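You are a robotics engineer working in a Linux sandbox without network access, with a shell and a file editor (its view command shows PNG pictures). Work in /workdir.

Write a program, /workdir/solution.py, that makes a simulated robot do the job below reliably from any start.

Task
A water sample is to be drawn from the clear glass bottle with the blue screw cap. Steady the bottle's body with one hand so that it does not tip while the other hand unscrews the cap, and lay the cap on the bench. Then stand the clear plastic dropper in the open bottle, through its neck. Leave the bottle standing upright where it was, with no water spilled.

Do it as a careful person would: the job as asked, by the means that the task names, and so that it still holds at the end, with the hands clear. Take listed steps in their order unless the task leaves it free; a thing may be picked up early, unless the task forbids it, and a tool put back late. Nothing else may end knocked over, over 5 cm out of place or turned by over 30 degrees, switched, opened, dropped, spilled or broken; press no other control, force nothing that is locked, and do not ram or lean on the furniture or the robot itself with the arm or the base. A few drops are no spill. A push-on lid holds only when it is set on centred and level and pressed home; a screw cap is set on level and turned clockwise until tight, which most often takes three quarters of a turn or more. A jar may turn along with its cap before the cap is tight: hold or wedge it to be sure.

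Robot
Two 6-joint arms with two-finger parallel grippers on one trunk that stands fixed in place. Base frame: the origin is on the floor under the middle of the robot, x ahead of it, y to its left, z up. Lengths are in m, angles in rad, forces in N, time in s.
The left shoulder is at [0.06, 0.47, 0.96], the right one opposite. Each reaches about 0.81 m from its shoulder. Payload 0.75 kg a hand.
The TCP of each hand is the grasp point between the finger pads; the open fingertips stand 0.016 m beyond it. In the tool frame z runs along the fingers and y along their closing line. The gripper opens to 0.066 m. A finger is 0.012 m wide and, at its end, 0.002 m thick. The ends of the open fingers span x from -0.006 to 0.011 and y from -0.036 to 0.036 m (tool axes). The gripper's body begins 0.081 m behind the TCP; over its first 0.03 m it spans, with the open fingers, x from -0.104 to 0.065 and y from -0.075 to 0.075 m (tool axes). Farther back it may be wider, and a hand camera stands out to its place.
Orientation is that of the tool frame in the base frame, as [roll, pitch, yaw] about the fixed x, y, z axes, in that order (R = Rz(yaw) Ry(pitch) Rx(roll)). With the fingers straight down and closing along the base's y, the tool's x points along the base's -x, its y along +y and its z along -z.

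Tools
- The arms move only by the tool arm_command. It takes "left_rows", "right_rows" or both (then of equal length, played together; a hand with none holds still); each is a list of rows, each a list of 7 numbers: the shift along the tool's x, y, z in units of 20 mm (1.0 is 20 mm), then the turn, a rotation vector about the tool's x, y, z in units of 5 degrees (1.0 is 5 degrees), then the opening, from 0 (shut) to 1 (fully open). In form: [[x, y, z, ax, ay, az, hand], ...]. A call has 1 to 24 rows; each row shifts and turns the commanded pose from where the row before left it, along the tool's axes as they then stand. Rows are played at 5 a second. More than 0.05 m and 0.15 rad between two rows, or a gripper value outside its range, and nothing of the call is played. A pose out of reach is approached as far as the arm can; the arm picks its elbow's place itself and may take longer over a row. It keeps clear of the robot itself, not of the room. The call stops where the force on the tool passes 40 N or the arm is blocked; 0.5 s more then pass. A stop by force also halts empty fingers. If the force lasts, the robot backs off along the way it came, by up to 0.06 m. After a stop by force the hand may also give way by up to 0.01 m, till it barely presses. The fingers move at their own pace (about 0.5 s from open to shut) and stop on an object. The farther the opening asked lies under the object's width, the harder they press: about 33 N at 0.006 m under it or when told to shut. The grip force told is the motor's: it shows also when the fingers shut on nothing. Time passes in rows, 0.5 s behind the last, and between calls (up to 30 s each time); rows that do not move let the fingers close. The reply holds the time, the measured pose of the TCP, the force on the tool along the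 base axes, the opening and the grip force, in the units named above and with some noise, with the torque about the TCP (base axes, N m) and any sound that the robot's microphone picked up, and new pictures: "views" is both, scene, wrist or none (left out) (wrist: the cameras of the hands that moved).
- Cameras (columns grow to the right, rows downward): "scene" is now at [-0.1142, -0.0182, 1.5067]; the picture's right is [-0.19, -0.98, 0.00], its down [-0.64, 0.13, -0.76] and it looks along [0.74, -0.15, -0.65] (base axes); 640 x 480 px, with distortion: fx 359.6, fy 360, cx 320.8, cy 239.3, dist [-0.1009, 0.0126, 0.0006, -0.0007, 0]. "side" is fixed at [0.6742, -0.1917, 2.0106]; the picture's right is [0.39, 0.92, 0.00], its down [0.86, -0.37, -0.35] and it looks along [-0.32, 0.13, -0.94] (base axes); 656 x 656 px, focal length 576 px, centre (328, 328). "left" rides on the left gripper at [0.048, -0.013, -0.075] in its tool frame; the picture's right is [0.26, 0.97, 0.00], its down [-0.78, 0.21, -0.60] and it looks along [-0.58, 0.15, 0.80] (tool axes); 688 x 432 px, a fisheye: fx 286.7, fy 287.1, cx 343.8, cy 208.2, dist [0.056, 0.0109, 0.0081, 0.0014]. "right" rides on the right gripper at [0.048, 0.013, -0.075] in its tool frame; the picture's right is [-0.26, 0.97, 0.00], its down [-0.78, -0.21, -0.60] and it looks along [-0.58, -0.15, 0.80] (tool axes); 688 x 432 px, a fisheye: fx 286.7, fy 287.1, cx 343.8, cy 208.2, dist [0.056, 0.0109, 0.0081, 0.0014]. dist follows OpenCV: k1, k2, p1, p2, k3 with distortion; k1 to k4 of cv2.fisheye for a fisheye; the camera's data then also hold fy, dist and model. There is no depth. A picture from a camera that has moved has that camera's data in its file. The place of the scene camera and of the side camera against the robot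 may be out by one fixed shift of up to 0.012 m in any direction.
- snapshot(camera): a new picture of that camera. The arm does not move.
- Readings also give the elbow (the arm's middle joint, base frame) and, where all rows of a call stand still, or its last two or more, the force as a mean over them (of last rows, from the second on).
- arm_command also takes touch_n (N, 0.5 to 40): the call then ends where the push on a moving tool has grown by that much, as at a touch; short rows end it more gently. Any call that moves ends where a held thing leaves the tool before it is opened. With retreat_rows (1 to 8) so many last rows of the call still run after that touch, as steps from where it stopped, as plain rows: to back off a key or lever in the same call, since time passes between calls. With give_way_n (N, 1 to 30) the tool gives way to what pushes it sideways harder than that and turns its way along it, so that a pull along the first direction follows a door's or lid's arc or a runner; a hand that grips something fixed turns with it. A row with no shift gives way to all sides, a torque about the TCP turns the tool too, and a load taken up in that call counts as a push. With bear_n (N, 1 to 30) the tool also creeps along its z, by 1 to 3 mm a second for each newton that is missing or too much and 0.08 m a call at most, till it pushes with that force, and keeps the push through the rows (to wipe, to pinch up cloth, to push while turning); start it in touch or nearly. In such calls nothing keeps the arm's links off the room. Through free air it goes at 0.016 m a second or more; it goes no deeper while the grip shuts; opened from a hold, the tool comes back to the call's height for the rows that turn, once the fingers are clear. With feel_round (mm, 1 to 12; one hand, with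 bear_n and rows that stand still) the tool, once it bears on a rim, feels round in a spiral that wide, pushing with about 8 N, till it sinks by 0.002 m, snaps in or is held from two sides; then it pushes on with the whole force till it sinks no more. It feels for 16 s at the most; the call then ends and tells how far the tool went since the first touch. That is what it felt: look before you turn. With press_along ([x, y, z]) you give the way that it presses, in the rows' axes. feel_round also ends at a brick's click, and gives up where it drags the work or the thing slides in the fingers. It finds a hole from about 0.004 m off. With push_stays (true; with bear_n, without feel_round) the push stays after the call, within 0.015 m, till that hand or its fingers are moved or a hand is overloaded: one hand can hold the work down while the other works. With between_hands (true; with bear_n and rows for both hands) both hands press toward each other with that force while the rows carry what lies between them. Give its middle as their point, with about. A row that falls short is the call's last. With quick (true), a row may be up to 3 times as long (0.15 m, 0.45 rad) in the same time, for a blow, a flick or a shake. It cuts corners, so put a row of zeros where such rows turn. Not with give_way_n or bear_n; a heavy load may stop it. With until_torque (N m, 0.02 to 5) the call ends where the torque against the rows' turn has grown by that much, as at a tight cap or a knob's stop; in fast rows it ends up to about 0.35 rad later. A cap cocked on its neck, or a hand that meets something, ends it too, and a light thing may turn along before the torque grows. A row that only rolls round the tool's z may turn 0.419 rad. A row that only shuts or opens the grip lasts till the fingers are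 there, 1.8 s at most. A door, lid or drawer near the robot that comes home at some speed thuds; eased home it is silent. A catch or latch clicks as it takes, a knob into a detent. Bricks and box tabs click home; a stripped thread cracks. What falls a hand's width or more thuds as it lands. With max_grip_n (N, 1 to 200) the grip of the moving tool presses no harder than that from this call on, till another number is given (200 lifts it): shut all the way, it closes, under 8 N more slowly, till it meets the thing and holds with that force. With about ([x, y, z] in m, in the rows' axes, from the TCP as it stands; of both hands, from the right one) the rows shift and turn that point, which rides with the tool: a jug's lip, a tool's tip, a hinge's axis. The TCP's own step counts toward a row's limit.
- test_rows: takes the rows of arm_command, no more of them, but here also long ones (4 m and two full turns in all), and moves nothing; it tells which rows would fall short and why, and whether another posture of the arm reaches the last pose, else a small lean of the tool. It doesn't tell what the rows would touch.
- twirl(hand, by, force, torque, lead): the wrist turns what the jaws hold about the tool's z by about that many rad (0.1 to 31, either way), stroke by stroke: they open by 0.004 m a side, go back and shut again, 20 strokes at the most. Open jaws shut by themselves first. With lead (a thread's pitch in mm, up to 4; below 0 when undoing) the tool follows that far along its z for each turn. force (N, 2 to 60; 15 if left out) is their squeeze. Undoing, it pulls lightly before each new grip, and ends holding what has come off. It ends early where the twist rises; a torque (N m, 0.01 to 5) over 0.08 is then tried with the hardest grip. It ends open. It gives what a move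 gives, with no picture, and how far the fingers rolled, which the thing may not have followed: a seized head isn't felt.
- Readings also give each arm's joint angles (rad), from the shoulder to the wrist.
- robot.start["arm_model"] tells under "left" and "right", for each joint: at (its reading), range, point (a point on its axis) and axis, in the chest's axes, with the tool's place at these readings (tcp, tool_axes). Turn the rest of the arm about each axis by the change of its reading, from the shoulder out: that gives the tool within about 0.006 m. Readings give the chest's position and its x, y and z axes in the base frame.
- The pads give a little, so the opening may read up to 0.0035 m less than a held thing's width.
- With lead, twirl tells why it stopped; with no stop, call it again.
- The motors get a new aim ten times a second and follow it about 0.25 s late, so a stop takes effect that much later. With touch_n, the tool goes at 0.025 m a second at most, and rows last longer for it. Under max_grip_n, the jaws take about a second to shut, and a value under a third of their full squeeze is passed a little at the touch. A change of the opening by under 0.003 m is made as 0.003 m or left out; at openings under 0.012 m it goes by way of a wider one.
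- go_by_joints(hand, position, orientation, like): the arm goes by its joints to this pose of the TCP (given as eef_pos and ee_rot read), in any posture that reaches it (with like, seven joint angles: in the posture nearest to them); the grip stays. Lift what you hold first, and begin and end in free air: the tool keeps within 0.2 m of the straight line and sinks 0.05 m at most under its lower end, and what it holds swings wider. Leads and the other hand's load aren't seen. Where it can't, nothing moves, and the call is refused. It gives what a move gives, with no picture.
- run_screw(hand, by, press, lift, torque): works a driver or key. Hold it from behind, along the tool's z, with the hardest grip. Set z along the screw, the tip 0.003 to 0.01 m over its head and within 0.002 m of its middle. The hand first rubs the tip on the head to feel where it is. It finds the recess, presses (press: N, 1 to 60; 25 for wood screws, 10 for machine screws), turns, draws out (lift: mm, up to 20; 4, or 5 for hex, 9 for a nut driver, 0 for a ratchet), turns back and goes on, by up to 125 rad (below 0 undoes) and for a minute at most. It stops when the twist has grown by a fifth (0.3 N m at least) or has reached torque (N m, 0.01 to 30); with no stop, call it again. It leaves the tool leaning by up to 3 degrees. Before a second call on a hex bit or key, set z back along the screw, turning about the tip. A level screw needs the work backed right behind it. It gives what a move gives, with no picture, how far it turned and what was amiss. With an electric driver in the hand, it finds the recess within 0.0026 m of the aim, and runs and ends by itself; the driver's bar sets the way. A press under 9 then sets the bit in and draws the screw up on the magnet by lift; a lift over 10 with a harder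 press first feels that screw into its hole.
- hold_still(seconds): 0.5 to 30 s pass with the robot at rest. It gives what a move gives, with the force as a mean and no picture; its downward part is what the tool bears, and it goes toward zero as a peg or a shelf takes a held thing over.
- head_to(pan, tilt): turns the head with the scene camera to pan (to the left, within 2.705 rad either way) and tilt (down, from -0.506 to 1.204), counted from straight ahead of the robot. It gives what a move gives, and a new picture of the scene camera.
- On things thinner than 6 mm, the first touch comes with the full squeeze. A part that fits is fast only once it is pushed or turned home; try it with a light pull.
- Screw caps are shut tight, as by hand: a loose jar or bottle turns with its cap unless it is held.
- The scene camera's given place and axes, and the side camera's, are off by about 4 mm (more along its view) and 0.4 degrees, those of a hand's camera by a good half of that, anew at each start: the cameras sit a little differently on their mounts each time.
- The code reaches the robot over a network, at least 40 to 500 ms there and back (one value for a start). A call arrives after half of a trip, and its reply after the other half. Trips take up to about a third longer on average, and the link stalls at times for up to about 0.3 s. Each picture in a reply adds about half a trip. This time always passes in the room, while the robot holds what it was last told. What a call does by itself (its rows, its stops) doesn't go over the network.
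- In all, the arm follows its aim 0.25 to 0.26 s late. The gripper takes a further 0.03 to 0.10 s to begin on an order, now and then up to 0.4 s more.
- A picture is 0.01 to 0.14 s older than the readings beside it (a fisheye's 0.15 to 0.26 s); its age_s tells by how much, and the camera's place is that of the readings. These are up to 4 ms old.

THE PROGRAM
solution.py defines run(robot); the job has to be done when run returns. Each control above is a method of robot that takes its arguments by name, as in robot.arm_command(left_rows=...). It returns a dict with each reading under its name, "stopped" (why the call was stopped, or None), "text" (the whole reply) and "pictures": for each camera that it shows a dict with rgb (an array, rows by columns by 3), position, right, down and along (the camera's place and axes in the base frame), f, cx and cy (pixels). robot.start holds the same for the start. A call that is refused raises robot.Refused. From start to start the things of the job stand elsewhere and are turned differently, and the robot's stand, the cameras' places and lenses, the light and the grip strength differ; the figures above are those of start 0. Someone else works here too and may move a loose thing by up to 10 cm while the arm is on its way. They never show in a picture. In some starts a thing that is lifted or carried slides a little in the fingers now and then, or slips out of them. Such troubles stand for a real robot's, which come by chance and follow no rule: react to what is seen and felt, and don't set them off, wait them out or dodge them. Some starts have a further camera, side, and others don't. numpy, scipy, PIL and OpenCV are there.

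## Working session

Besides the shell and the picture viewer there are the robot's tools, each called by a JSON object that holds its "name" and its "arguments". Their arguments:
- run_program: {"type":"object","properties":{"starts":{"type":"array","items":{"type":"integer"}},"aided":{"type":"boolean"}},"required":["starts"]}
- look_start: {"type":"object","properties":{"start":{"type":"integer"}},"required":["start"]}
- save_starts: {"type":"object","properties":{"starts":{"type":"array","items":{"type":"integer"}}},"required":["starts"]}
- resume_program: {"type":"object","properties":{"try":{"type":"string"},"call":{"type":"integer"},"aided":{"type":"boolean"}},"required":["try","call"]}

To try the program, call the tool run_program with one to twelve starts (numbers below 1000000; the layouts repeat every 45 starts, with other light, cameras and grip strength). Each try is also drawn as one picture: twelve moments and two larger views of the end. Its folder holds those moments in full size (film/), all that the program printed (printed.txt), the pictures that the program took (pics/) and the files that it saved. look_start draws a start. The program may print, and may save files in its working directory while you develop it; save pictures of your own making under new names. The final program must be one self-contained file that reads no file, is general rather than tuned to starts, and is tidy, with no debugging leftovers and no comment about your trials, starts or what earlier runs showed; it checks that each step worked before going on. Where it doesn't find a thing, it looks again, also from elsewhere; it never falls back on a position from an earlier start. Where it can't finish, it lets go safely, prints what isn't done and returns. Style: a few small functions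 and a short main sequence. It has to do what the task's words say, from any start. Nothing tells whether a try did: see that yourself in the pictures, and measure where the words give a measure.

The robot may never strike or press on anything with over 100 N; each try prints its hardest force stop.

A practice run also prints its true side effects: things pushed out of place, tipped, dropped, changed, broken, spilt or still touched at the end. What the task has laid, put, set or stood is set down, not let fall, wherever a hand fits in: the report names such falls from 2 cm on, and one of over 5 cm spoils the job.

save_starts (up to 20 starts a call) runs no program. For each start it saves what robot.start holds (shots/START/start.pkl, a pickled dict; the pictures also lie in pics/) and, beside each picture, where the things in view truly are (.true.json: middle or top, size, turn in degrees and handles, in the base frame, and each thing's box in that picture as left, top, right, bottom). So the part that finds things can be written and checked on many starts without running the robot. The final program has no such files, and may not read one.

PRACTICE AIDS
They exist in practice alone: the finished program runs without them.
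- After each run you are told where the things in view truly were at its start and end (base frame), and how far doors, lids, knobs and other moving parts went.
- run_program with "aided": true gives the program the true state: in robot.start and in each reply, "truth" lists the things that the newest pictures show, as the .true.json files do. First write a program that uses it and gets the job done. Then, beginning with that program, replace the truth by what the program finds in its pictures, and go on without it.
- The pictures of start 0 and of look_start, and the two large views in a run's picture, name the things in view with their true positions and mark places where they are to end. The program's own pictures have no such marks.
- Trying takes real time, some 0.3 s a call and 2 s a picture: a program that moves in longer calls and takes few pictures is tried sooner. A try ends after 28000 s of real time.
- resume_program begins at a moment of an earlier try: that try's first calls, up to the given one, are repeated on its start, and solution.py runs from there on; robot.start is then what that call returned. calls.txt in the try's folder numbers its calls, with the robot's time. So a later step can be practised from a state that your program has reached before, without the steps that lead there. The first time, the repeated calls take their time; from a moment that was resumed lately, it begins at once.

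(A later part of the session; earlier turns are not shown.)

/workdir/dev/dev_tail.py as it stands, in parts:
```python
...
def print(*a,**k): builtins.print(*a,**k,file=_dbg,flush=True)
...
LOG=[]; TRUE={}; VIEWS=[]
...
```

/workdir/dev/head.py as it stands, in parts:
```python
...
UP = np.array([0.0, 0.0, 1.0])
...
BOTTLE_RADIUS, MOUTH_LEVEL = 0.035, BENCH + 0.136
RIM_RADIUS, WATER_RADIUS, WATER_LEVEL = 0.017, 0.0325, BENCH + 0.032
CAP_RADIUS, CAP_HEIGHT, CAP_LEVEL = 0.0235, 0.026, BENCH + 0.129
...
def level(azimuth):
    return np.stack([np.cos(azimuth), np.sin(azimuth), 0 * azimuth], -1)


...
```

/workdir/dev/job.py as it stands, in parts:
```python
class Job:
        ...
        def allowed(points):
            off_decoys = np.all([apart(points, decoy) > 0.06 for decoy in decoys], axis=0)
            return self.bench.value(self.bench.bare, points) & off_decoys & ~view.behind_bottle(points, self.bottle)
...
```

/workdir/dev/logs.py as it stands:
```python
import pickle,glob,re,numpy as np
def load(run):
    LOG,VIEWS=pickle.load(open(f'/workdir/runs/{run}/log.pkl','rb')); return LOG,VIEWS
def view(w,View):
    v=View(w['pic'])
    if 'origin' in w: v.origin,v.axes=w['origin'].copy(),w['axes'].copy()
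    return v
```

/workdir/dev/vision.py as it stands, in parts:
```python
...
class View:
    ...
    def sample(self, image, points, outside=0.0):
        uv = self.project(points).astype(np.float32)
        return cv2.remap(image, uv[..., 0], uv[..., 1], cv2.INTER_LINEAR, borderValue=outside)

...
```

View /workdir/v/a.jpg

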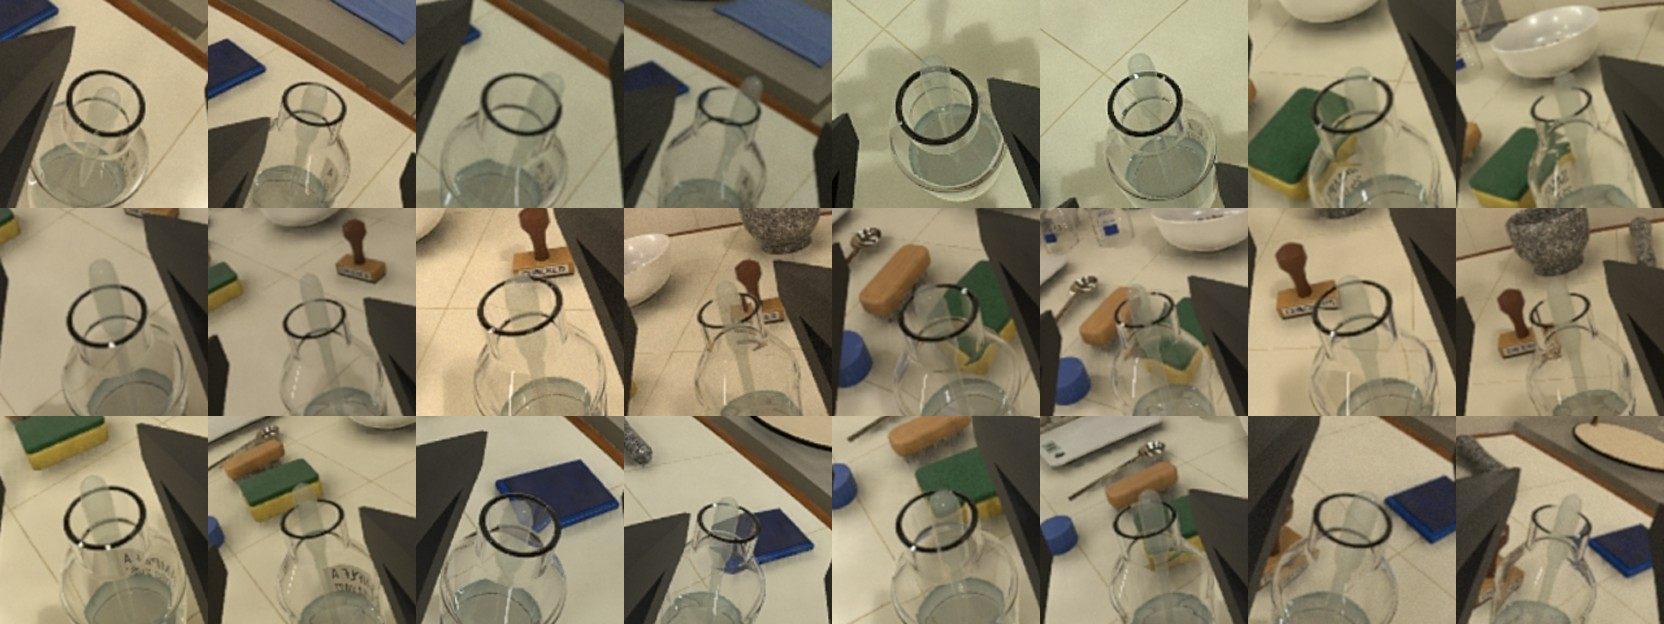

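```bash
cd /workdir/dev; cat > t70.py <<'E'
import sys,glob,re
from logs import *
exec(open('head.py').read()+open('vision.py').read())
def runs(v,centre,turn):
    arc=np.arctan2(*(centre-v.origin)[1::-1])+turn+np.linspace(-1.2,1.2,41)
    radii=RIM_RADIUS+np.linspace(-0.003,0.003,13)[:,None,None]
    m=v.sample(v.colour.mean(2),centre+(MOUTH_LEVEL-CAP_LEVEL)*UP+radii*level(arc)).min(0)>0.42
    return int(m.sum()),max([0]+[len(x) for x in ''.join('#' if x else ' ' for x in m).split()])
for path in sorted(glob.glob('/workdir/runs/01[5-9]_*')+glob.glob('/workdir/runs/02*')):
    run=path.split('/')[-1]; LOG,V=load(run); L=open(path+'/dbg.txt').read().split('\n'); n=0
    for i,l in enumerate(L):
        m=re.match(r'\[(\d+)\]',l)
        if m: n=int(m.group(1))
        if 'GUARD' in l:
            loc=[x for x in L[i-4:i] if 'locate' in x][-1]; c=np.array(loc.split('[')[1].strip(']').split(),float)
            w=[w for w in V if w['n']>n and 'origin' in w][0]; v=view(w,View)
            print(run,'post' if w.get('tag') else 'pre ',l.strip(),loc.split()[1],runs(v,c,0),runs(v,c,np.pi),L[i+1].strip()[:22])
E
python3 t70.py > t70.txt; grep -c . t70.txt; grep "pre" t70.txt | awk '{print $1,$4,$5,$6,$7,$8,$9,$10,$11,$12,$13,$14}' | column -c 200; grep post t70.txt
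```

```text
108
021_start108 post GUARD False 0.84 (0, 0) (1, 1) TIP [  -0.   -3. -131.
021_start108 post GUARD True 0.64 (11, 11) (0, 0) TIP [  -0.   -3. -131.
021_start63 post GUARD True 0.78 (19, 17) (1, 1) TIP [   0.    5. -130.
021_start63 post GUARD False 0.54 (36, 36) (5, 4) TIP [   0.    5. -130.
021_start74 post GUARD True 0.79 (13, 13) (0, 0) TIP [  -6.   -5. -130.
021_start74 post GUARD True 0.83 (16, 14) (0, 0) TIP [  -6.   -5. -130.
021_start75 post GUARD True 0.58 (16, 16) (1, 1) TIP [  -4.   -3. -131.
021_start75 post GUARD False 0.49 (40, 39) (18, 16) TIP [  -4.   -3. -131.
021_start76 post GUARD True 0.78 (14, 14) (3, 3) TIP [  -3.   -4. -130.
021_start76 post GUARD True 0.63 (28, 18) (0, 0) TIP [  -3.   -4. -130.
021_start77 post GUARD True 0.52 (11, 11) (3, 3) TIP [  -3.    1. -131.
021_start77 post GUARD False 0.46 (21, 19) (10, 10) TIP [  -3.    1. -131.
021_start78 post GUARD True 0.46 (10, 10) (0, 0) TIP [  -3.    0. -131.
021_start78 post GUARD False 0.49 (24, 23) (8, 4) TIP [  -3.    0. -131.
021_start79 post GUARD True 0.56 (13, 13) (3, 3) TIP [  -8.   -3. -132.
021_start79 post GUARD False 0.48 (31, 26) (11, 11) TIP [  -8.   -3. -132.
021_start80 post GUARD False 0.78 (14, 14) (5, 3) TIP [  -3.   -4. -130.
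021_start80 post GUARD True 0.60 (15, 15) (0, 0) TIP [  -3.   -4. -130.
021_start81 post GUARD False 0.74 (0, 0) (0, 0) TIP [  -3.   -2. -131.
021_start81 post GUARD True 0.54 (18, 18) (1, 1) TIP [  -3.   -2. -131.
021_start82 post GUARD False 0.67 (5, 4) (4, 3) TIP [  -1.   -3. -131.
021_start82 post GUARD True 0.48 (19, 19) (0, 0) TIP [  -1.   -3. -131.
021_start83 post GUARD True 0.61 (16, 15) (0, 0) TIP [  -4.    6. -132.
021_start83 post GUARD False 0.45 (40, 40) (24, 16) TIP [  -4.    6. -132.bash: column: command not found
```

```bash
cd /workdir/dev; grep "pre" t70.txt | awk '{print $1,$4,$5,$6,$7,$8,$9,$11,$12,$13,$14}' | paste - - | expand -t 70
```

```text
015_start0 False 0.53 (4, 4) (0, 0) [ 8. 9. -0.]                      015_start0 True 0.46 (10, 10) (0, 0) [ -4. -10. -29.]
015_start10 True 0.47 (9, 9) (0, 0) [ 5. 2. -47.]                     015_start17 True 0.61 (8, 8) (0, 0) [ 8. -1. -49.]
015_start18 False 0.82 (4, 3) (2, 2) [11. 8. -0.] BULB                015_start18 True 0.53 (11, 9) (0, 0) [ -4. 8. -35.]
015_start19 True 0.53 (9, 9) (0, 0) [ 5. -4. -53.]                    015_start21 True 0.31 (8, 8) (0, 0) [ 10. 11. -55.]
015_start23 False 0.56 (0, 0) (0, 0) [ 30. 13. -60.]                  015_start23 False 0.37 (0, 0) (0, 0) [ 1. 33. -57.]
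015_start23 False 0.66 (0, 0) (1, 1) [ 27. 18. -52.]                  015_start23 True 0.43 (10, 10) (0, 0) [ -1. -9. -57.]
015_start5 True 0.51 (8, 8) (0, 0) [ 4. 2. -54.]                      016_start11 True 0.50 (8, 8) (0, 0) [ 2. 1. -48.]
016_start2 True 0.46 (9, 9) (0, 0) [ 0. 0. -51.]                      016_start20 True 0.45 (11, 11) (0, 0) [ -1. 4. -53.]
016_start22 True 0.48 (11, 10) (0, 0) [ -5. 4. -48.]                  016_start23 True 0.53 (9, 9) (0, 0) [ -0. 9. -54.]
016_start24 True 0.41 (8, 8) (0, 0) [ 3. 8. -49.]                     016_start25 False 0.08 (22, 22) (19, 19) [ 62. 25. -28.]
016_start26 False 0.10 (22, 20) (21, 21) [ 13. 21. -41.]              016_start26 True 0.40 (7, 7) (0, 0) [ 1. 4. -52.]
016_start27 True 0.52 (9, 9) (1, 1) [ 2. 4. -49.]                     016_start28 True 0.57 (10, 10) (0, 0) [ 2. 6. -53.]
016_start29 True 0.36 (9, 9) (0, 0) [ -0. 10. -40.]                   016_start30 True 0.52 (10, 10) (0, 0) [ -5. 3. -46.]
017_start31 True 0.52 (9, 9) (0, 0) [ 1. -5. -43.]                    017_start32 True 0.49 (7, 7) (0, 0) [ 6. 5. -51.]
017_start33 True 0.41 (7, 7) (0, 0) [ 0. 5. -55.]                     017_start34 True 0.52 (11, 11) (0, 0) [ 5. 6. -49.]
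017_start35 True 0.47 (10, 10) (0, 0) [ -3. -1. -54.]                 017_start37 True 0.49 (8, 8) (0, 0) [ -0. 0. -60.]
017_start38 True 0.43 (10, 10) (0, 0) [ 2. 1. -46.]                   017_start39 True 0.40 (9, 9) (0, 0) [ -2. -1. -54.]
017_start40 True 0.49 (11, 11) (0, 0) [ -1. 1. -50.]                  017_start41 True 0.49 (10, 10) (0, 0) [ 1. -3. -52.]
017_start42 True 0.37 (8, 8) (0, 0) [ -1. 1. -51.]                    018_start11 True 0.49 (10, 8) (0, 0) [ 2. 1. -56.]
018_start25 True 0.42 (10, 10) (0, 0) [ 4. 2. -51.]                   018_start26 True 0.40 (8, 8) (0, 0) [ 5. 9. -45.]
018_start36 True 0.47 (9, 9) (0, 0) [ -1. 2. -52.]                    018_start43 True 0.48 (9, 9) (0, 0) [ -0. 2. -54.]
018_start44 True 0.46 (10, 9) (1, 1) [ -2. -1. -54.]                  018_start46 True 0.56 (9, 9) (2, 2) [ -0. 1. -53.]
018_start48 True 0.46 (10, 10) (0, 0) [ 0. -2. -61.]                  018_start49 True 0.39 (13, 11) (3, 2) [ -6. -3. -60.]
018_start50 True 0.45 (10, 10) (0, 0) [ -5. 2. -49.]                  018_start51 True 0.47 (10, 9) (0, 0) [ -2. -1. -55.]
018_start52 True 0.46 (10, 10) (0, 0) [ -3. -3. -49.]                 019_start53 False 0.06 (14, 14) (17, 17) [ -3. -32. -54.]
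019_start53 True 0.54 (9, 9) (1, 1) [-11. 5. -51.] B                  019_start54 True 0.44 (13, 13) (0, 0) [-11. -5. -56.] B
019_start56 True 0.42 (10, 10) (0, 0) [ -7. 1. -51.]                  019_start57 True 0.36 (14, 14) (0, 0) [ -6. -4. -61.]
019_start58 False 0.41 (0, 0) (1, 1) [ 1. -34. -63.]                  019_start58 True 0.52 (10, 10) (0, 0) [ -4. 6. -63.]
019_start59 True 0.47 (10, 10) (2, 2) [ -7. 8. -59.]                  019_start60 True 0.47 (13, 11) (1, 1) [-11. 10. -47.] B
019_start61 True 0.32 (12, 11) (0, 0) [ -0. 5. -52.]                  019_start62 False 0.64 (0, 0) (0, 0) [ 29. -13. -54.]
019_start62 True 0.32 (22, 22) (0, 0) [-17. -2. -54.] B               020_start55 True 0.62 (13, 10) (0, 0) [ 4. -4. -51.]
020_start64 True 0.35 (10, 10) (3, 2) [ 1. 4. -55.]                   020_start65 True 0.49 (9, 9) (0, 0) [ -1. 7. -49.]
020_start66 True 0.39 (9, 9) (0, 0) [ -5. -5. -52.]                   020_start67 True 0.47 (9, 9) (0, 0) [-10. -0. -50.] B
020_start68 True 0.44 (10, 10) (0, 0) [ -4. 0. -55.]                  020_start69 True 0.48 (9, 9) (0, 0) [ 2. 0. -51.]
020_start70 True 0.42 (11, 11) (0, 0) [ -7. -1. -52.]                 020_start71 True 0.43 (10, 10) (0, 0) [ -2. 1. -49.]
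020_start72 True 0.51 (11, 10) (2, 2) [ -0. 5. -52.]                  020_start73 True 0.43 (9, 9) (0, 0) [ -2. -2. -54.]
021_start108 True 0.45 (8, 8) (0, 0) [ 2. 0. -55.]                    021_start63 True 0.53 (11, 10) (3, 3) [ 3. 6. -53.]
021_start74 True 0.42 (18, 18) (0, 0) [ -4. -7. -53.]                 021_start75 True 0.35 (9, 9) (0, 0) [ -5. 1. -55.]
021_start76 True 0.50 (10, 10) (0, 0) [ -2. -4. -54.]                 021_start77 True 0.51 (10, 10) (0, 0) [ -2. 1. -55.]
021_start78 True 0.45 (8, 8) (2, 2) [ -5. 0. -55.]                    021_start79 True 0.52 (10, 10) (0, 0) [ -9. -2. -50.]
021_start80 True 0.44 (10, 10) (0, 0) [ -4. -5. -56.]                 021_start81 True 0.48 (11, 9) (0, 0) [ -1. 1. -51.]
021_start82 True 0.51 (9, 9) (0, 0) [ 3. -2. -59.]                    021_start83 True 0.56 (10, 10) (1, 1) [ 0. 8. -48.]
```

```bash
cd /workdir/dev; for f in head vision motion plan job; do cp $f.py ${f}_v8.py; done
cat > head.py <<'E'
"""Opens the water bottle with two hands, lays its cap on the bench and stands the dropper in it.

One hand brings the bottle to where both can reach it and steadies its body while the other unscrews the cap; then the
bottle is stood back. The head's camera finds a thing roughly, and the camera of the hand that acts finds it exactly.

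Lengths are in m and angles in rad, in the base frame. A pose (p, R) is the TCP and the tool's axes. The bottle's place
is the middle of its cap, on or off. A lying dropper is a pair of its middle and the heading of its tip.
"""
from itertools import product

import cv2
import numpy as np
from scipy.ndimage import map_coordinates
from scipy.optimize import least_squares
from scipy.spatial.transform import Rotation

UP = np.array([0.0, 0.0, 1.0])

# The things. The dropper's shape is its radius along its length, from the bulb to the tip.
BENCH = 0.910
BOTTLE_RADIUS, RIM_RADIUS, MOUTH_LEVEL = 0.035, 0.017, BENCH + 0.136
WATER_RADIUS, WATER_LEVEL = 0.0325, BENCH + 0.032
CAP_RADIUS, CAP_HEIGHT, CAP_LEVEL = 0.0235, 0.026, BENCH + 0.129
DROPPER_END, DROPPER_LEVEL = 0.0775, BENCH + 0.0065
DROPPER_SHAPE = np.array([[-77.5, 0], [-75.5, 3.5], [-72, 5.5], [-66, 6.5], [-40, 6.5], [-31, 3.8], [25, 3.7],
                          [77.5, 1.8]]) * 1e-3

# How the hands take them.
BODY_LEVEL, NECK_LEVEL, HOLD_PITCH, HOLD_DEPTH = BENCH + 0.093, BENCH + 0.124, 0.1, 0.005
BULB_GRIP, GRIP_DEPTH = -0.058, 0.0095
STROKE = 2.2

# The arm's links and the six joints that it moves by; friction and sag are in rad.
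UPPER_ARM, ELBOW_KINK, FOREARM, HAND = np.hypot(0.05955, 0.3), np.arctan2(0.05955, 0.3), 0.3, 0.2
JOINT_LOW = np.array([-3.0, -1.7, 0.40, -2.97, -1.75, -2.97])
JOINT_HIGH = np.array([3.0, 1.15, 2.7, 2.97, 2.12, 2.97])
STICTION = np.array([2.5, 19.0, 7.0, 1.5, 3.5, 3.0]) * 1e-3
MOST_SAG = np.array([15, 60, 40, 15, 25, 15]) * 1e-3
PARKED = np.array([0, -0.337, 1.585, 0, 1.9, 0])

# The open hand in the tool's frame: its fingers' outline as its camera sees it, and boxes that enclose it.
FULL_OPENING = 0.066
FINGER_EDGES = np.array([[[14.9, 47, -15], [8.7, 33.4, 16], [-1.5, 33.4, 16], [-7.7, 33, -15]],
                         [[-3.5, -33, -15], [-1.5, -33.4, 16], [8.7, -33.4, 16], [14.9, -47, -15]]]) * 1e-3
HAND_BOXES = np.array([[[-0.012, -0.036, -0.03], [0.014, 0.036, 0.016]],
                       [[-0.022, -0.07, -0.081], [0.025, 0.07, -0.03]],
                       [[-0.104, -0.03, -0.15], [0.065, 0.03, -0.075]],
                       [[-0.04, -0.075, -0.2], [0.04, 0.075, -0.081]]])


class Failure(Exception):
    """A step has not worked."""


# Geometry

def rot(axis, angle):
    c, s = np.cos(angle), np.sin(angle)
    return np.array({"x": [[1, 0, 0], [0, c, -s], [0, s, c]],
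                     "y": [[c, 0, s], [0, 1, 0], [-s, 0, c]],
                     "z": [[c, -s, 0], [s, c, 0], [0, 0, 1]]}[axis], float)


def rotvec(R):
    return Rotation.from_matrix(R).as_rotvec()


def matrix(vector):
    return Rotation.from_rotvec(vector).as_matrix()


def level(azimuth):
    return np.stack([np.cos(azimuth), np.sin(azimuth), 0 * azimuth], -1)


def aim(azimuth, pitch, roll=0.0):
    """The tool's axes with the fingers pointing that way, pitched down from level."""
    return rot("z", azimuth) @ rot("y", pitch + np.pi / 2) @ rot("z", roll)


def at_height(point, z):
    return np.array([point[0], point[1], z])


def apart(a, b):
    """The distance as seen from above."""
    return np.linalg.norm((np.asarray(a) - b)[..., :2], axis=-1)


def off_segment(points, a, b):
    share = ((points - a) * (b - a))[..., :2].sum(-1) / (apart(a, b) ** 2 + 1e-9)
    return apart(points, a + np.clip(share, 0, 1)[..., None] * (b - a))


def grid(centre, reach, step):
    reach = np.broadcast_to(reach, 2)
    xs, ys = (c + np.arange(-round(r / step), round(r / step) + 1) * step for c, r in zip(centre, reach))
    return np.stack(np.meshgrid(xs, ys, [centre[2]], indexing="ij"), -1)[:, :, 0]


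E
cat > vision.py <<'E'
# Seeing

def blur(image, sigma):
    return cv2.GaussianBlur(image, (0, 0), sigma)


def unclip(rgb):
    """Restores the channels that overexposure has cut off, going by the hue of the brightest sound pixels."""
    clipped = blur(rgb, 1) > 248
    sound = rgb[~clipped.any(2)]
    hue = np.median(sound[sound.sum(1) >= np.percentile(sound.sum(1), 85)], axis=0)
    return np.where(clipped, (rgb / hue).max(2, keepdims=True) * hue, rgb)


class View:
    """A picture with its camera. Colours are relative to its white; black marks the robot's own parts."""

    def __init__(self, picture):
        self.origin = np.array(picture["position"], float)
        self.axes = Rotation.from_matrix([picture[k] for k in ("right", "down", "along")]).as_matrix()
        self.focal = np.array([picture["f"], picture.get("fy", picture["f"])])
        self.centre = np.array([picture["cx"], picture["cy"]])
        self.dist = np.array(picture.get("dist", np.zeros(5)), float)
        self.fisheye = picture.get("model") == "fisheye"
        rgb = unclip(picture["rgb"].astype(np.float32))
        self.grey = rgb.mean(2)
        white = np.median(rgb[self.grey >= np.percentile(self.grey, 65)], axis=0)
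        self.colour = (rgb + 6) / (white + 6)
        smooth = blur(self.colour, 1.2)
        black = (smooth.max(2) < 0.42) & (np.ptp(smooth, axis=2) < 0.09)
        self.black = cv2.morphologyEx(black.astype(np.uint8), cv2.MORPH_OPEN, np.ones((7, 7)))

    def project(self, points):
        x, y, z = np.moveaxis((points - self.origin) @ self.axes.T, -1, 0)
        k = self.dist
        if self.fisheye:
            r = np.hypot(x, y) + 1e-12
            t = np.arctan2(r, z)
            gain = t * np.polyval([*k[3::-1], 1], t * t) / r
            flat = x * gain, y * gain
        else:
            x, y = x / np.maximum(z, 1e-3), y / np.maximum(z, 1e-3)
            r2 = x * x + y * y
            gain = np.polyval([k[4], k[1], k[0], 1], np.minimum(r2, 2))
            flat = (x * gain + 2 * k[2] * x * y + k[3] * (r2 + 2 * x * x),
                    y * gain + 2 * k[3] * x * y + k[2] * (r2 + 2 * y * y))
        return np.stack(flat, -1) * self.focal + self.centre

    def fisheye_rays(self, pixels):
        flat = (pixels - self.centre) / self.focal
        r = t = np.linalg.norm(flat, axis=-1, keepdims=True) + 1e-12
        for _ in range(12):
            t = (t + r / np.polyval([*self.dist[3::-1], 1], t * t)) / 2
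        return np.concatenate([flat / r * np.sin(t), np.cos(t)], -1) @ self.axes

    def sample(self, image, points, outside=0.0):
        uv = self.project(points).astype(np.float32)
        return cv2.remap(image, uv[..., 0], uv[..., 1], cv2.INTER_LINEAR, borderValue=outside)

    def blueness(self):
        c = blur(self.colour, 0.7)
        return (c[..., 2] - c[..., 0]) / (c[..., 2] + c[..., 0])

    def tint(self, shading=0.3):
        """High where something is both bluer and darker than the bench, as clear things are."""
        c = np.log(self.colour)
        return np.maximum(c[..., 2] - c[..., 0] - shading * np.maximum(c.mean(2), -0.4), -0.5)

    def hue_drift(self, points, use):
        """How much bluer the bench gets as it gets brighter."""
        c = self.sample(np.log(blur(self.colour, 1)), points, -9)
        c = c[use & (c.mean(2) > -0.4) & (np.ptp(c, axis=2) < 0.3)]
        if len(c) < 100:
            return 0.0
        spread = np.cov(c.mean(1), c[:, 2] - c[:, 0])
        return float(np.clip(spread[0, 1] / (spread[0, 0] + 1e-4), 0, 0.55))

    def dark_lines(self):
        return 0.3 * cv2.morphologyEx(np.log(blur(self.grey, 0.6) + 10), cv2.MORPH_BLACKHAT, np.ones((9, 9)))

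    def slopes(self, image, sigma):
        """Which way the image rises, wherever it clearly does, away from the robot's own parts."""
        slopes = np.stack(np.gradient(blur(image, sigma))[::-1], -1)
        free = 1 - cv2.dilate(self.black, np.ones((7, 7)))
        return (slopes * (free / (np.linalg.norm(slopes, axis=2) + 0.01 / sigma))[..., None]).astype(np.float32)

    def behind_bottle(self, points, bottle):
        ray = points - self.origin
        nearest = ray[..., :2] @ (bottle - self.origin)[:2] / (ray[..., :2] ** 2).sum(-1)
        share = np.clip(nearest, np.clip((CAP_LEVEL - self.origin[2]) / ray[..., 2], 0, 1), 1)
        return apart(self.origin + ray * share[..., None], bottle) < BOTTLE_RADIUS + 0.01

    def straight_edges(self):
        """For each pixel on an edge: its ray, the normal of the plane through it and the edge, and its weight."""
        log = blur(np.log(self.grey + 10), 1.0)
        gx, gy = cv2.Scharr(log, -1, 1, 0), cv2.Scharr(log, -1, 0, 1)
        xx, xy, yy = blur(gx * gx, 4), blur(gx * gy, 4), blur(gy * gy, 4)
        coherence = np.hypot(xx - yy, 2 * xy) / (xx + yy + 1e-9)
        free = cv2.erode(1 - self.black, np.ones((23, 23)), borderValue=0) > 0
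        use = free & (coherence > 0.6) & (gx * gx + gy * gy > xx + yy)
        pixels, across = np.argwhere(use)[:, ::-1], np.arctan2(2 * xy, xx - yy)[use] / 2
        rays = self.fisheye_rays(pixels)
        normals = np.cross(rays, self.fisheye_rays(pixels + level(across + np.pi / 2)[:, :2]))
        return rays, normals / np.linalg.norm(normals, axis=1, keepdims=True), coherence[use] ** 2

    def misalignment(self, turn):
        """The rotation near turn that makes the straight edges in the picture run along the room's axes."""
        rays, normals, trust = self.straight_edges()
        each = np.arange(len(rays))
        for spread in np.radians(np.r_[np.geomspace(5, 0.8, 20), [0.8] * 5]):
            n, lever = normals @ turn.T, np.sqrt(1.00001 - (rays @ turn.T) ** 2)
            axis = np.abs(n / lever).argmin(1)
            miss, J = (n / lever)[each, axis], np.cross(n, np.eye(3)[axis]) / lever[each, axis, None]
            weighted = J.T * trust / (1 + (miss / spread) ** 2) ** 2
            turn = matrix(-np.linalg.solve(weighted @ J + 0.1 * np.eye(3), weighted @ miss)) @ turn
        return turn


class Bench:
    """Maps of the bench's top: the room round each point, and where nothing coloured stands."""

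    STEP = 0.004

    def __init__(self, view, bottle):
        self.points = grid([0.48, 0, BENCH], [0.32, 0.6], self.STEP)
        colour = view.sample(blur(view.colour, 0.8), self.points)
        tile = (colour.min(2) > 0.45) & (np.ptp(colour, axis=2) < 0.16)
        tile = cv2.morphologyEx(tile.astype(np.uint8), cv2.MORPH_OPEN, np.ones((5, 5)))
        labels = cv2.connectedComponents(tile, connectivity=4)[1]
        around = (apart(self.points, bottle) < 0.15) & (labels > 0)
        tile = (labels == np.bincount(labels[around], minlength=2).argmax()).astype(np.uint8)
        top = cv2.fillConvexPoly(np.zeros_like(tile), cv2.convexHull(cv2.findNonZero(tile)), 1)
        tile |= top & view.behind_bottle(self.points, bottle)
        things = cv2.erode(top, np.ones((7, 7))) & (1 - tile)
        self.room = self.distance(tile)
        self.bare = (self.distance(1 - top) < 0.05) & (self.distance(1 - things) > 0.012)

    def distance(self, mask):
        return cv2.distanceTransform(mask, cv2.DIST_L2, 5) * self.STEP

    def value(self, field, points):
        index = (points[..., :2] - self.points[0, 0, :2]) / self.STEP
        return map_coordinates(field, np.moveaxis(np.atleast_2d(index), -1, 0), order=1, mode="nearest")


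def cap_outline(view, centre):
    """Offsets from the cap's middle to evenly spaced points of its silhouette."""
    ring = level(np.linspace(0, 2 * np.pi, 48, endpoint=False)) * CAP_RADIUS
    rims = np.vstack([ring * 0.985 + UP * CAP_HEIGHT / 2, ring - UP * CAP_HEIGHT / 2])
    uv = view.project(centre + rims)
    hull = cv2.convexHull(uv.astype(np.float32), returnPoints=False)[:, 0]
    hull = np.r_[hull, hull[0]]
    run = np.r_[0, np.cumsum(np.linalg.norm(np.diff(uv[hull], axis=0), axis=1))]
    even = np.linspace(0, run[-1], 48, endpoint=False)
    return np.stack([np.interp(even, run, rims[hull, i]) for i in range(3)], 1)


def circle(radius, z):
    return level(np.linspace(0, 2 * np.pi, 40, endpoint=False)) * radius + (z - CAP_LEVEL) * UP


def cap_marks(view, centre):
    """A thing's marks are weighted outlines, each with an image that falls off across it."""
    return [(1.0, View.blueness, cap_outline(view, centre))]


def water_marks(view, centre):
    slope = (view.origin[2] - WATER_LEVEL) / apart(view.origin, centre)
    shown = 0.2 < slope < 2 and 15 < view.project(at_height(centre, WATER_LEVEL))[1] < len(view.grey) - 15
    return [(0.5, View.tint, circle(WATER_RADIUS, WATER_LEVEL)[::-1])] if shown else []


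def capped_marks(view, centre):
    return cap_marks(view, centre) + water_marks(view, centre)


def open_marks(view, centre):
    rims = circle(RIM_RADIUS + 0.002, MOUTH_LEVEL)[::-1], circle(RIM_RADIUS - 0.002, MOUTH_LEVEL)
    return [(0.5, View.dark_lines, rim) for rim in rims] + water_marks(view, centre)


def outward(view, points, along):
    normals = (view.project(points + 0.01 * along) - view.project(points))[:, ::-1] * [1, -1]
    return normals / np.linalg.norm(normals, axis=1, keepdims=True)


def locate(view, marks, guess, reach):
    """The place within reach of the guess where the marks fit best, and how well (up to 1)."""
    scale, centre = view.focal[0] / np.linalg.norm(guess - view.origin), guess
    for span, step, rise in ((reach, 0.004, 2), (0.006, 0.0015, 3), (0.0015, 0.0005, 3)):
        points = grid(centre, span, step).reshape(-1, 1, 3) + np.arange(-rise, rise + 1)[:, None] * step * UP
        points, score, total = points.reshape(-1, 3), 0, 0
        for weight, image, outline in marks(view, centre):
            slopes = view.slopes(image(view), max(0.8, 0.5 * step * scale))
            normals = outward(view, centre + outline, np.roll(outline, -1, 0) - np.roll(outline, 1, 0))
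            fits = [(view.sample(slopes, part[:, None] + outline) * normals).sum(2).mean(1)
                    for part in np.array_split(points, len(points) // 20000 + 1)]
            score, total = score - weight * np.concatenate(fits), total + weight
        best = (score / total - 0.05 * ((points[:, 2] - guess[2]) / 0.012) ** 2).argmax()
        centre = points[best]
    return centre, score[best] / total


def fit_edges(view, image, offsets, along, centre, span):
    """Shifts an outline onto the nearest falling edges of the image; also gives the share that lies on them."""
    uv, normals = view.project(centre + offsets), outward(view, centre + offsets, along)
    probes = uv[:, None] + np.arange(-span, span, 0.25)[:, None] * normals[:, None]
    profile = map_coordinates(image, probes.T[::-1], order=1, mode="nearest").T
    drop = profile[:, :-8] - profile[:, 8:]
    edge, clear = probes[np.arange(len(uv)), drop.argmax(1) + 4], drop.max(1) > 0.2
    if clear.mean() < 0.25:
        return centre, 0.0
    fit = least_squares(lambda c: ((view.project(c + offsets) - edge) * normals).sum(1)[clear], centre,
                        loss="cauchy", f_scale=max(0.4, 0.075 * span), x_scale=0.001)
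    return fit.x, (np.abs(fit.fun) < 1.2).sum() / len(uv)


def fit_fingers(view, tcp, R, side):
    """Where the TCP seems to be, going by the outline of the open fingers, and how well that fits."""
    corners = FINGER_EDGES * [1, side, 1] @ R.T
    offsets = np.linspace(corners[:, :-1], corners[:, 1:], 14)[1:-1]
    along = np.broadcast_to(-side * np.diff(corners, axis=1), offsets.shape)
    dark = -blur(np.log(view.grey + 10), 0.6)
    for span in (24, 14, 8, 4, 4):
        tcp, share = fit_edges(view, dark, offsets.reshape(-1, 3), along.reshape(-1, 3), tcp, span)
    return tcp, share


def dropper_sides(heading, step):
    """A kernel for each side of the dropper, with that side's inward normals."""
    s = np.linspace(-DROPPER_END, DROPPER_END, 156)
    edge = np.stack([s, np.interp(s, *DROPPER_SHAPE.T)], 1)
    inward = np.gradient(edge, axis=0)[:, ::-1] * [1, -1] / (2 * DROPPER_END)
    turn, half = rot("z", heading)[:2, :2], round(0.08 / step)
    for mirror in ([1, 1], [1, -1]):
        kernel = np.zeros((2 * half + 1, 2 * half + 1, 2), np.float32)
        cells = np.round(edge * mirror @ turn.T / step + half).astype(int)
        np.add.at(kernel, tuple(cells.T), inward * mirror @ turn.T)
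        yield kernel


def spot_dropper(view, centre, reach, heading, allowed, step=0.002):
    """The best fit of a lying dropper within reach of the centre: its score (up to 1), and the dropper."""
    points, half = grid(centre, np.add(reach, 0.08), step), round(0.08 / step)
    hidden = view.sample(cv2.dilate(view.black, np.ones((5, 5))), points, 1)
    seen = (cv2.dilate(hidden, np.ones((5, 5))) == 0) & allowed(points)
    tint = view.tint(0.25 + view.hue_drift(points, seen)) if view.fisheye else view.tint()
    slope = np.stack(np.gradient(blur(view.sample(tint, points), 0.9), step * 1e3), -1)
    slope = (slope / (np.linalg.norm(slope, axis=2, keepdims=True) + 0.004) * seen[..., None]).astype(np.float32)
    fits = []
    for angle in np.radians(np.arange(0, 360, 3)) if heading is None else heading + np.radians(np.arange(-12, 13)):
        score = np.minimum(*(cv2.matchTemplate(slope, side, cv2.TM_CCORR) for side in dropper_sides(angle, step)))
        i, j = np.unravel_index(score.argmax(), score.shape)
        fits.append((score[i, j], (points[i + half, j + half], angle)))
    return max(fits, key=lambda fit: fit[0])


def veil_score(view, points, radii):
    """How much of a clear tube shows along each row of points: it pulls what lies behind it toward a pale grey."""
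    weights = np.float32([[5.6, -40, -20], [5.6, 0, 40], [5.6, 40, -20]])
    plain = blur(view.colour, 0.8)
    veiled = (0.42 * plain ** 2.2 + np.float32([0.36, 0.39, 0.385])) ** (1 / 2.2)
    plain, veiled = plain @ weights, veiled @ weights
    fingers = (blur(view.colour, 1).max(2) < 0.55) & cv2.dilate(view.black, np.ones((15, 15)))
    free = 1 - cv2.dilate(fingers, np.ones((5, 5)))
    distance = np.linalg.norm(points - view.origin, axis=2, keepdims=True)
    across = np.cross(points[:, -1:] - points[:, :1], points[:, :1] - view.origin)
    across /= np.linalg.norm(across, axis=2, keepdims=True)
    score = 0
    for side in (across, -across):
        inner = points + side * np.maximum(radii[:, None] - 0.015 * distance, 0)
        outer = points + side * (radii[:, None] + 0.008 * distance)
        misses = (cv2.blur(view.sample(plain, inner) - view.sample(image, outer), (5, 1)) for image in (veiled, plain))
        tube, nothing = (np.exp(-0.5 * (miss ** 2).sum(2)) for miss in misses)
        score = score + (tube - nothing) * view.sample(free, outer) * view.sample(free, inner)
    return (score * np.linalg.norm(np.gradient(view.project(points), axis=1), axis=2)).sum(1)


def seats(lean):
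    """The ways in which the dropper may sit in the fingers: grip points and axes in the tool's frame, and oddness."""
    pivot, yaw, aside = np.array(list(product(range(-25, 26), np.arange(-6, 6.1, 0.5), range(-2, 3)))).T
    axes = np.stack([-np.cos(lean + np.radians(pivot)), np.radians(yaw), np.sin(lean + np.radians(pivot))], 1)
    return np.outer(aside, [0, 0.001, 0]) + GRIP_DEPTH * UP, axes, np.abs(pivot - 1) + 3 * np.abs(yaw)


def held_score(view, p, R, grips, axes):
    stem = np.arange(-0.025, DROPPER_END, 0.001)
    points = p + (grips[:, None] + (stem[:, None] - BULB_GRIP - 0.005) * axes[:, None]) @ R.T
    return veil_score(view, points, np.interp(stem, *DROPPER_SHAPE.T))


def rim_veiled(view, bottle, turn):
    """Whether something pale lies before 6 mm of the mouth's black rim, that far round from its far side."""
    arc = np.arctan2(*(bottle - view.origin)[1::-1]) + turn + np.linspace(-1.2, 1.2, 41)
    radii = RIM_RADIUS + np.linspace(-0.003, 0.003, 13)[:, None, None]
    rim = bottle + (MOUTH_LEVEL - CAP_LEVEL) * UP + radii * level(arc)
    pale = view.sample(view.colour.mean(2), rim).min(0) > 0.42
    return np.convolve(pale, np.ones(6)).max() == 6


def shows_in_mouth(view, bottle):
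    """What stands in the mouth hides some of its far rim and none of its near one."""
    found, score = locate(view, open_marks, bottle, 0.012)
    return score > 0.2 and rim_veiled(view, found, 0) and not rim_veiled(view, found, np.pi)


E
cat > motion.py <<'E'
# Moving

class Rig:
    """The robot, with its latest readings."""

    def __init__(self, robot):
        self.robot, self.state = robot, dict(robot.start)

    def call(self, tool, **arguments):
        try:
            reply = getattr(self.robot, tool)(**arguments)
        except self.robot.Refused as refusal:
            raise Failure(f"the robot refuses {tool}: {refusal}") from refusal
        self.state.update(reply)
        return reply

    def snapshot(self, camera):
        return View(self.call("snapshot", camera=camera)["pictures"][camera])

    def head_views(self):
        for pan, tilt in (self.robot.start["head pan, tilt"], (0.35, 0.8), (-0.35, 0.8), (0.0, 0.72)):
            yield View(self.call("head_to", pan=pan, tilt=tilt)["pictures"]["scene"])


class Arm:
    """A soft arm that goes to true poses.

    Its camera tells how the hand is off its readings (twist, shift). Its joints tell how they trail their command:
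    by a steady sag (bias), and by their friction, of which slack is the share taken up.
    """

    def __init__(self, rig, name):
        self.rig, self.name = rig, name
        self.side = 1 if name == "left" else -1
        self.signs = np.array([-self.side, 1, 1, -self.side, 1, -self.side])
        self.shoulder = np.array(rig.state["chest position"]) + rig.state["arm_model"][name]["point"][1]
        self.twist, self.shift = np.eye(3), np.zeros(3)
        self.bias, self.slack = np.zeros(6), np.zeros(6)
        self.command, self.opening = self.read_pose(), 1.0
        self.mount, self.mount_trust = np.zeros(3), 0.7
        self.check_mount(View(rig.state["pictures"][name]))

    def reading(self, key):
        return self.rig.state[f"{self.name}_{key}"]

    def read_pose(self):
        return np.array(self.reading("eef_pos")), Rotation.from_euler("xyz", self.reading("ee_rot")).as_matrix()

    def as_read(self, p, R):
        read = self.twist.T @ R
        return p - self.shift + HAND * (read - R)[:, 2], read

    def pose(self):
        p, read = self.read_pose()
        R = self.twist @ read
        return p + self.shift + HAND * (R - read)[:, 2], R

    def joints(self):
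        return self.refine(np.delete(self.reading("joint angles"), 2) * self.signs, *self.read_pose())

    def bearing(self, point):
        return np.arctan2(*(point - self.shoulder)[1::-1])

    def check_mount(self, view):
        """Finds how far the camera sits off its given place on the hand."""
        p, R = self.read_pose()
        seen, trust = fit_fingers(view, p, R, self.side)
        if self.opening == 1 and trust >= self.mount_trust:
            self.mount, self.mount_trust = (p - seen) @ R, trust

    def look(self):
        """Takes a picture, learns the hand's twist from it and gives it with the camera's true place."""
        view = self.rig.snapshot(self.name)
        self.check_mount(view)
        twist = view.misalignment(self.twist)
        if np.linalg.norm(rotvec(twist)) < 0.16:
            self.twist = twist
        p, R = self.pose()
        view.origin = p + R @ self.mount + self.twist @ (view.origin - self.read_pose()[0])
        view.axes = view.axes @ self.twist.T
        return view

    def forward(self, q):
        R = rot("z", q[0]) @ rot("y", q[1])
        p = self.shoulder + UPPER_ARM * R @ rot("y", ELBOW_KINK) @ UP
        R = R @ rot("y", q[2] - np.pi / 2)
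        p = p + R[:, 0] * FOREARM
        R = R @ rot("x", q[3]) @ rot("y", q[4]) @ rot("x", q[5])
        return p + R[:, 0] * HAND, R @ rot("y", np.pi / 2)

    def refine(self, q, p, R):
        """Joints next to q for a pose next to its own; the forearm does not roll while the wrist is straight."""
        def miss(joints):
            p1, R1 = self.forward(joints)
            return np.r_[p - p1, 0.2 * rotvec(R @ R1.T)]

        damping = np.diag([1e-4] * 3 + [1e-4 if abs(q[4]) > 0.12 else 1] + [1e-4] * 2)
        for _ in range(2):
            e = miss(q)
            J = np.stack([(e - miss(q + 1e-5 * d)) / 1e-5 for d in np.eye(6)], 1)
            q = q + np.linalg.solve(J.T @ J + damping, J.T @ e)
        return q

    def inverse(self, p, R):
        """The joints for a true pose; NaN where it is out of reach."""
        p, R = self.as_read(p, R)
        w = p - HAND * R[:, 2] - self.shoulder
        d = np.linalg.norm(w)
        if not 0.1 < d < UPPER_ARM + FOREARM:
            return np.full(6, np.nan)
        lift = np.arccos((UPPER_ARM ** 2 + d * d - FOREARM ** 2) / (2 * UPPER_ARM * d))
        bend = np.arccos((UPPER_ARM ** 2 + FOREARM ** 2 - d * d) / (2 * UPPER_ARM * FOREARM))
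        q = [np.arctan2(w[1], w[0]), np.arccos(w[2] / d) - lift - ELBOW_KINK, np.pi - bend + ELBOW_KINK]
        M = (rot("z", q[0]) @ rot("y", q[1] + q[2] - np.pi / 2)).T @ R @ rot("y", -np.pi / 2)
        return np.array([*q, np.arctan2(M[1, 0], -M[2, 0]), np.arccos(M[0, 0].clip(-1, 1)), np.arctan2(*M[0, 1:])])

    def line(self, p, R, step):
        """The joints along the straight way to a true pose."""
        q = self.joints()
        (p0, R0), (p, R) = self.forward(q), self.as_read(p, R)
        turn = rotvec(R0.T @ R)
        n = int(max(np.linalg.norm(p - p0) / step, np.linalg.norm(turn) / (6 * step))) + 1
        path = []
        for s in np.arange(1, n + 1) / n:
            q = np.clip(self.refine(q, p0 + s * (p - p0), R0 @ matrix(s * turn)), JOINT_LOW - 0.05, JOINT_HIGH + 0.05)
            path.append(q)
        return path

    def rows_to(self, q):
        """The rows that bring the joints to q against their sag and friction."""
        (p0, R0), (p, R) = self.command, self.forward(q + self.bias + STICTION * self.slack)
        turn = rotvec(R0.T @ R)
        n = int(max(np.linalg.norm(p - p0) / 0.045, np.linalg.norm(turn) / 0.14)) + 1
        self.command = p, R
        return [[*map(float, (R0 @ matrix(turn * i / n)).T @ (p - p0) / n / 0.02),
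                 *map(float, np.degrees(turn) / n / 5), self.opening] for i in range(n)]

    def rest(self, count):
        return [[0.0] * 6 + [self.opening]] * count

    def play(self, rows):
        """Tells whether all rows were played in full."""
        for i in range(0, len(rows), 24):
            reply = self.rig.call("arm_command", **{self.name + "_rows": rows[i:i + 24]})
            if reply["stopped"]:
                self.command, self.slack = self.read_pose(), np.clip(-self.bias / STICTION, -1, 1)
                if "left the tool" in reply["stopped"]:
                    raise Failure(f"what the {self.name} hand held has slipped out")
                return False
            if "out of reach" in reply["text"]:
                self.rebase()
                return False
        return True

    def rebase(self):
        self.command = self.forward(self.joints() + self.bias + STICTION * self.slack)

    def settle(self, start, learn):
        """Splits the gap between command and joints into their sag and their friction."""
        now = self.joints()
        offset = self.refine(now, *self.command) - now
        if learn:
            slid = (np.abs(now - start) > 0.004) & (np.abs(self.slack) > 0.99)
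            held = np.clip(self.bias, offset - STICTION, offset + STICTION)
            self.bias = np.clip(np.where(slid, offset - STICTION * self.slack, held), -MOST_SAG, MOST_SAG)
        self.slack = np.clip((offset - self.bias) / STICTION, -1, 1)
        if learn:
            self.rebase()

    def follow(self, path, learn=True):
        start = last = self.joints()
        rows = []
        for q in path:
            moving = np.abs(q - last) > 6e-4
            before, self.slack = self.slack, np.where(moving, np.sign(q - last), self.slack)
            if not rows and np.max(np.abs(self.slack - before) * STICTION) > 0.008:
                rows += self.rows_to(last)
            rows += self.rows_to(q)
            last = np.where(moving, q, last)
        done = self.play(rows + self.rest(1))
        if done:
            self.settle(start, learn)
        return done

    def move(self, p, R, step=0.015, tries=1, learn=True):
        """Goes straight to a pose. Where the hand may be held back, learn is to be off."""
        for _ in range(tries):
            if not any(self.follow(self.line(p, R, step), learn) for _ in range(2)):
                raise Failure(f"the {self.name} arm is blocked")
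            reached, turned = self.pose()
            if np.linalg.norm(reached - p) < 0.0018 and np.linalg.norm(rotvec(turned @ R.T)) < 0.015:
                break

    def touch_down(self, p, R):
        """Sinks past a pose in small steps; where something stops the hand, takes the push off and says so."""
        path, heights = self.line(p - 0.025 * UP, R, 0.0025), []
        change = path[-1] - self.joints()
        self.slack = np.where(np.abs(change) > 0.003, np.sign(change), self.slack)
        for q in path:
            self.play(self.rows_to(q) + self.rest(1))
            heights.append(self.pose()[0][2])
            if heights[-1] < p[2] - 0.012:
                return False
            if len(heights) >= 6 and heights[-1] > heights[-4] - 0.0013:
                break
        self.slack = np.zeros(6)
        self.play(self.rows_to(self.joints()))
        return True

    def rise(self, z):
        p, R = self.pose()
        if p[2] < z - 0.01:
            self.move(at_height(p, z), R, step=0.01)

    def travel(self, goal):
        """Goes from one posture to another in an arc over the things on the bench."""
        start = self.joints()
        size = np.abs(goal - start).max()
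        share = np.linspace(0, 1, int(size / 0.08) + 4)[1:, None]
        arc = min(0.3, 0.15 * size) * np.sin(np.pi * share) * [0, -1, 0, 0, 0, 0]
        if not self.follow(start + share * (goal - start) + arc):
            raise Failure(f"the {self.name} arm is blocked")

    def reach(self, p, R):
        goal = self.inverse(p, R)
        if np.isnan(goal).any():
            raise Failure(f"the {self.name} arm does not reach that far")
        self.travel(goal.clip(JOINT_LOW, JOINT_HIGH))

    def park(self):
        self.travel(PARKED)

    def roll(self, angle):
        count = int(abs(angle) / 0.25) + 1
        self.command = self.command[0], self.command[1] @ rot("z", angle)
        self.play([[0.0] * 5 + [float(np.degrees(angle) / count / 5), self.opening]] * count)

    def grip(self, width):
        """Opens or shuts to a width, and gives the width reached."""
        self.opening = float(np.clip(width / FULL_OPENING, 0, 1))
        if not self.play(self.rest(3)):
            self.play(self.rest(3))
        return self.reading("width")

    def check_held(self, width, thing):
        if self.reading("width") < width:
            raise Failure(f"the {thing} is not in the hand")


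E
sed -n '/^def hold_pose/,$p' plan.py | head -5; sed -n '/def stand_dropper/,/def let_go/p' job.py
```

```text
def hold_pose(arm, bottle, back=HOLD_DEPTH, z=NECK_LEVEL, pitch=HOLD_PITCH):
    """The hand lies in the arm's own plane, so that the wrist can pass through straight."""
    askew = np.arctan2(*(arm.twist @ aim(arm.bearing(bottle), HOLD_PITCH))[1::-1, 2]) - arm.bearing(bottle)
    azimuth = arm.bearing(bottle) + askew * (1 - (HAND + back) / apart(bottle, arm.shoulder))
    return at_height(bottle - back * level(azimuth), z), aim(azimuth, pitch)
    def stand_dropper(self):
        if self.capped:
            raise Failure("the bottle is not open")
        self.find_bottle()
        arm, lean = self.take_dropper()
        swing = plan_insert(arm, self.bottle, lean)[1]
        arm.reach(*insert_poses(arm, self.bottle, lean, swing)[0])
        for short in (0.004, 0.004, 0.01, -0.002):
            seat = self.aim_dropper(arm, lean, swing)
            target = self.bottle - short * level(arm.bearing(self.bottle) + swing)
            above, over, halfway, (p, R) = insert_poses(arm, target, lean, swing, seat)
            arm.move(*over, step=0.006, tries=2)
            arm.look()
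            arm.move(*over, step=0.006, tries=2)
            if not arm.touch_down(*halfway) and self.stem_in_mouth(arm):
                break
            arm.move(*above, step=0.01)
        else:
            raise Failure("the dropper misses the mouth")
        arm.move(p, R, step=0.006, tries=2)
        self.release_dropper(arm, p, R)

    def release_dropper(self, arm, p, R):
        self.load = None
        arm.grip(0.04)
        for back in (0.035, 0.1):
            arm.move(p + 0.045 * UP - back * at_height(R[:, 2], 0), R, step=0.008)
            if self.stem_in_mouth(arm):
                arm.move(p + 0.12 * UP - 0.06 * R[:, 2], R)
                return arm.park()
        raise Failure("the dropper is not seen in the bottle")

    def let_go(self):
```

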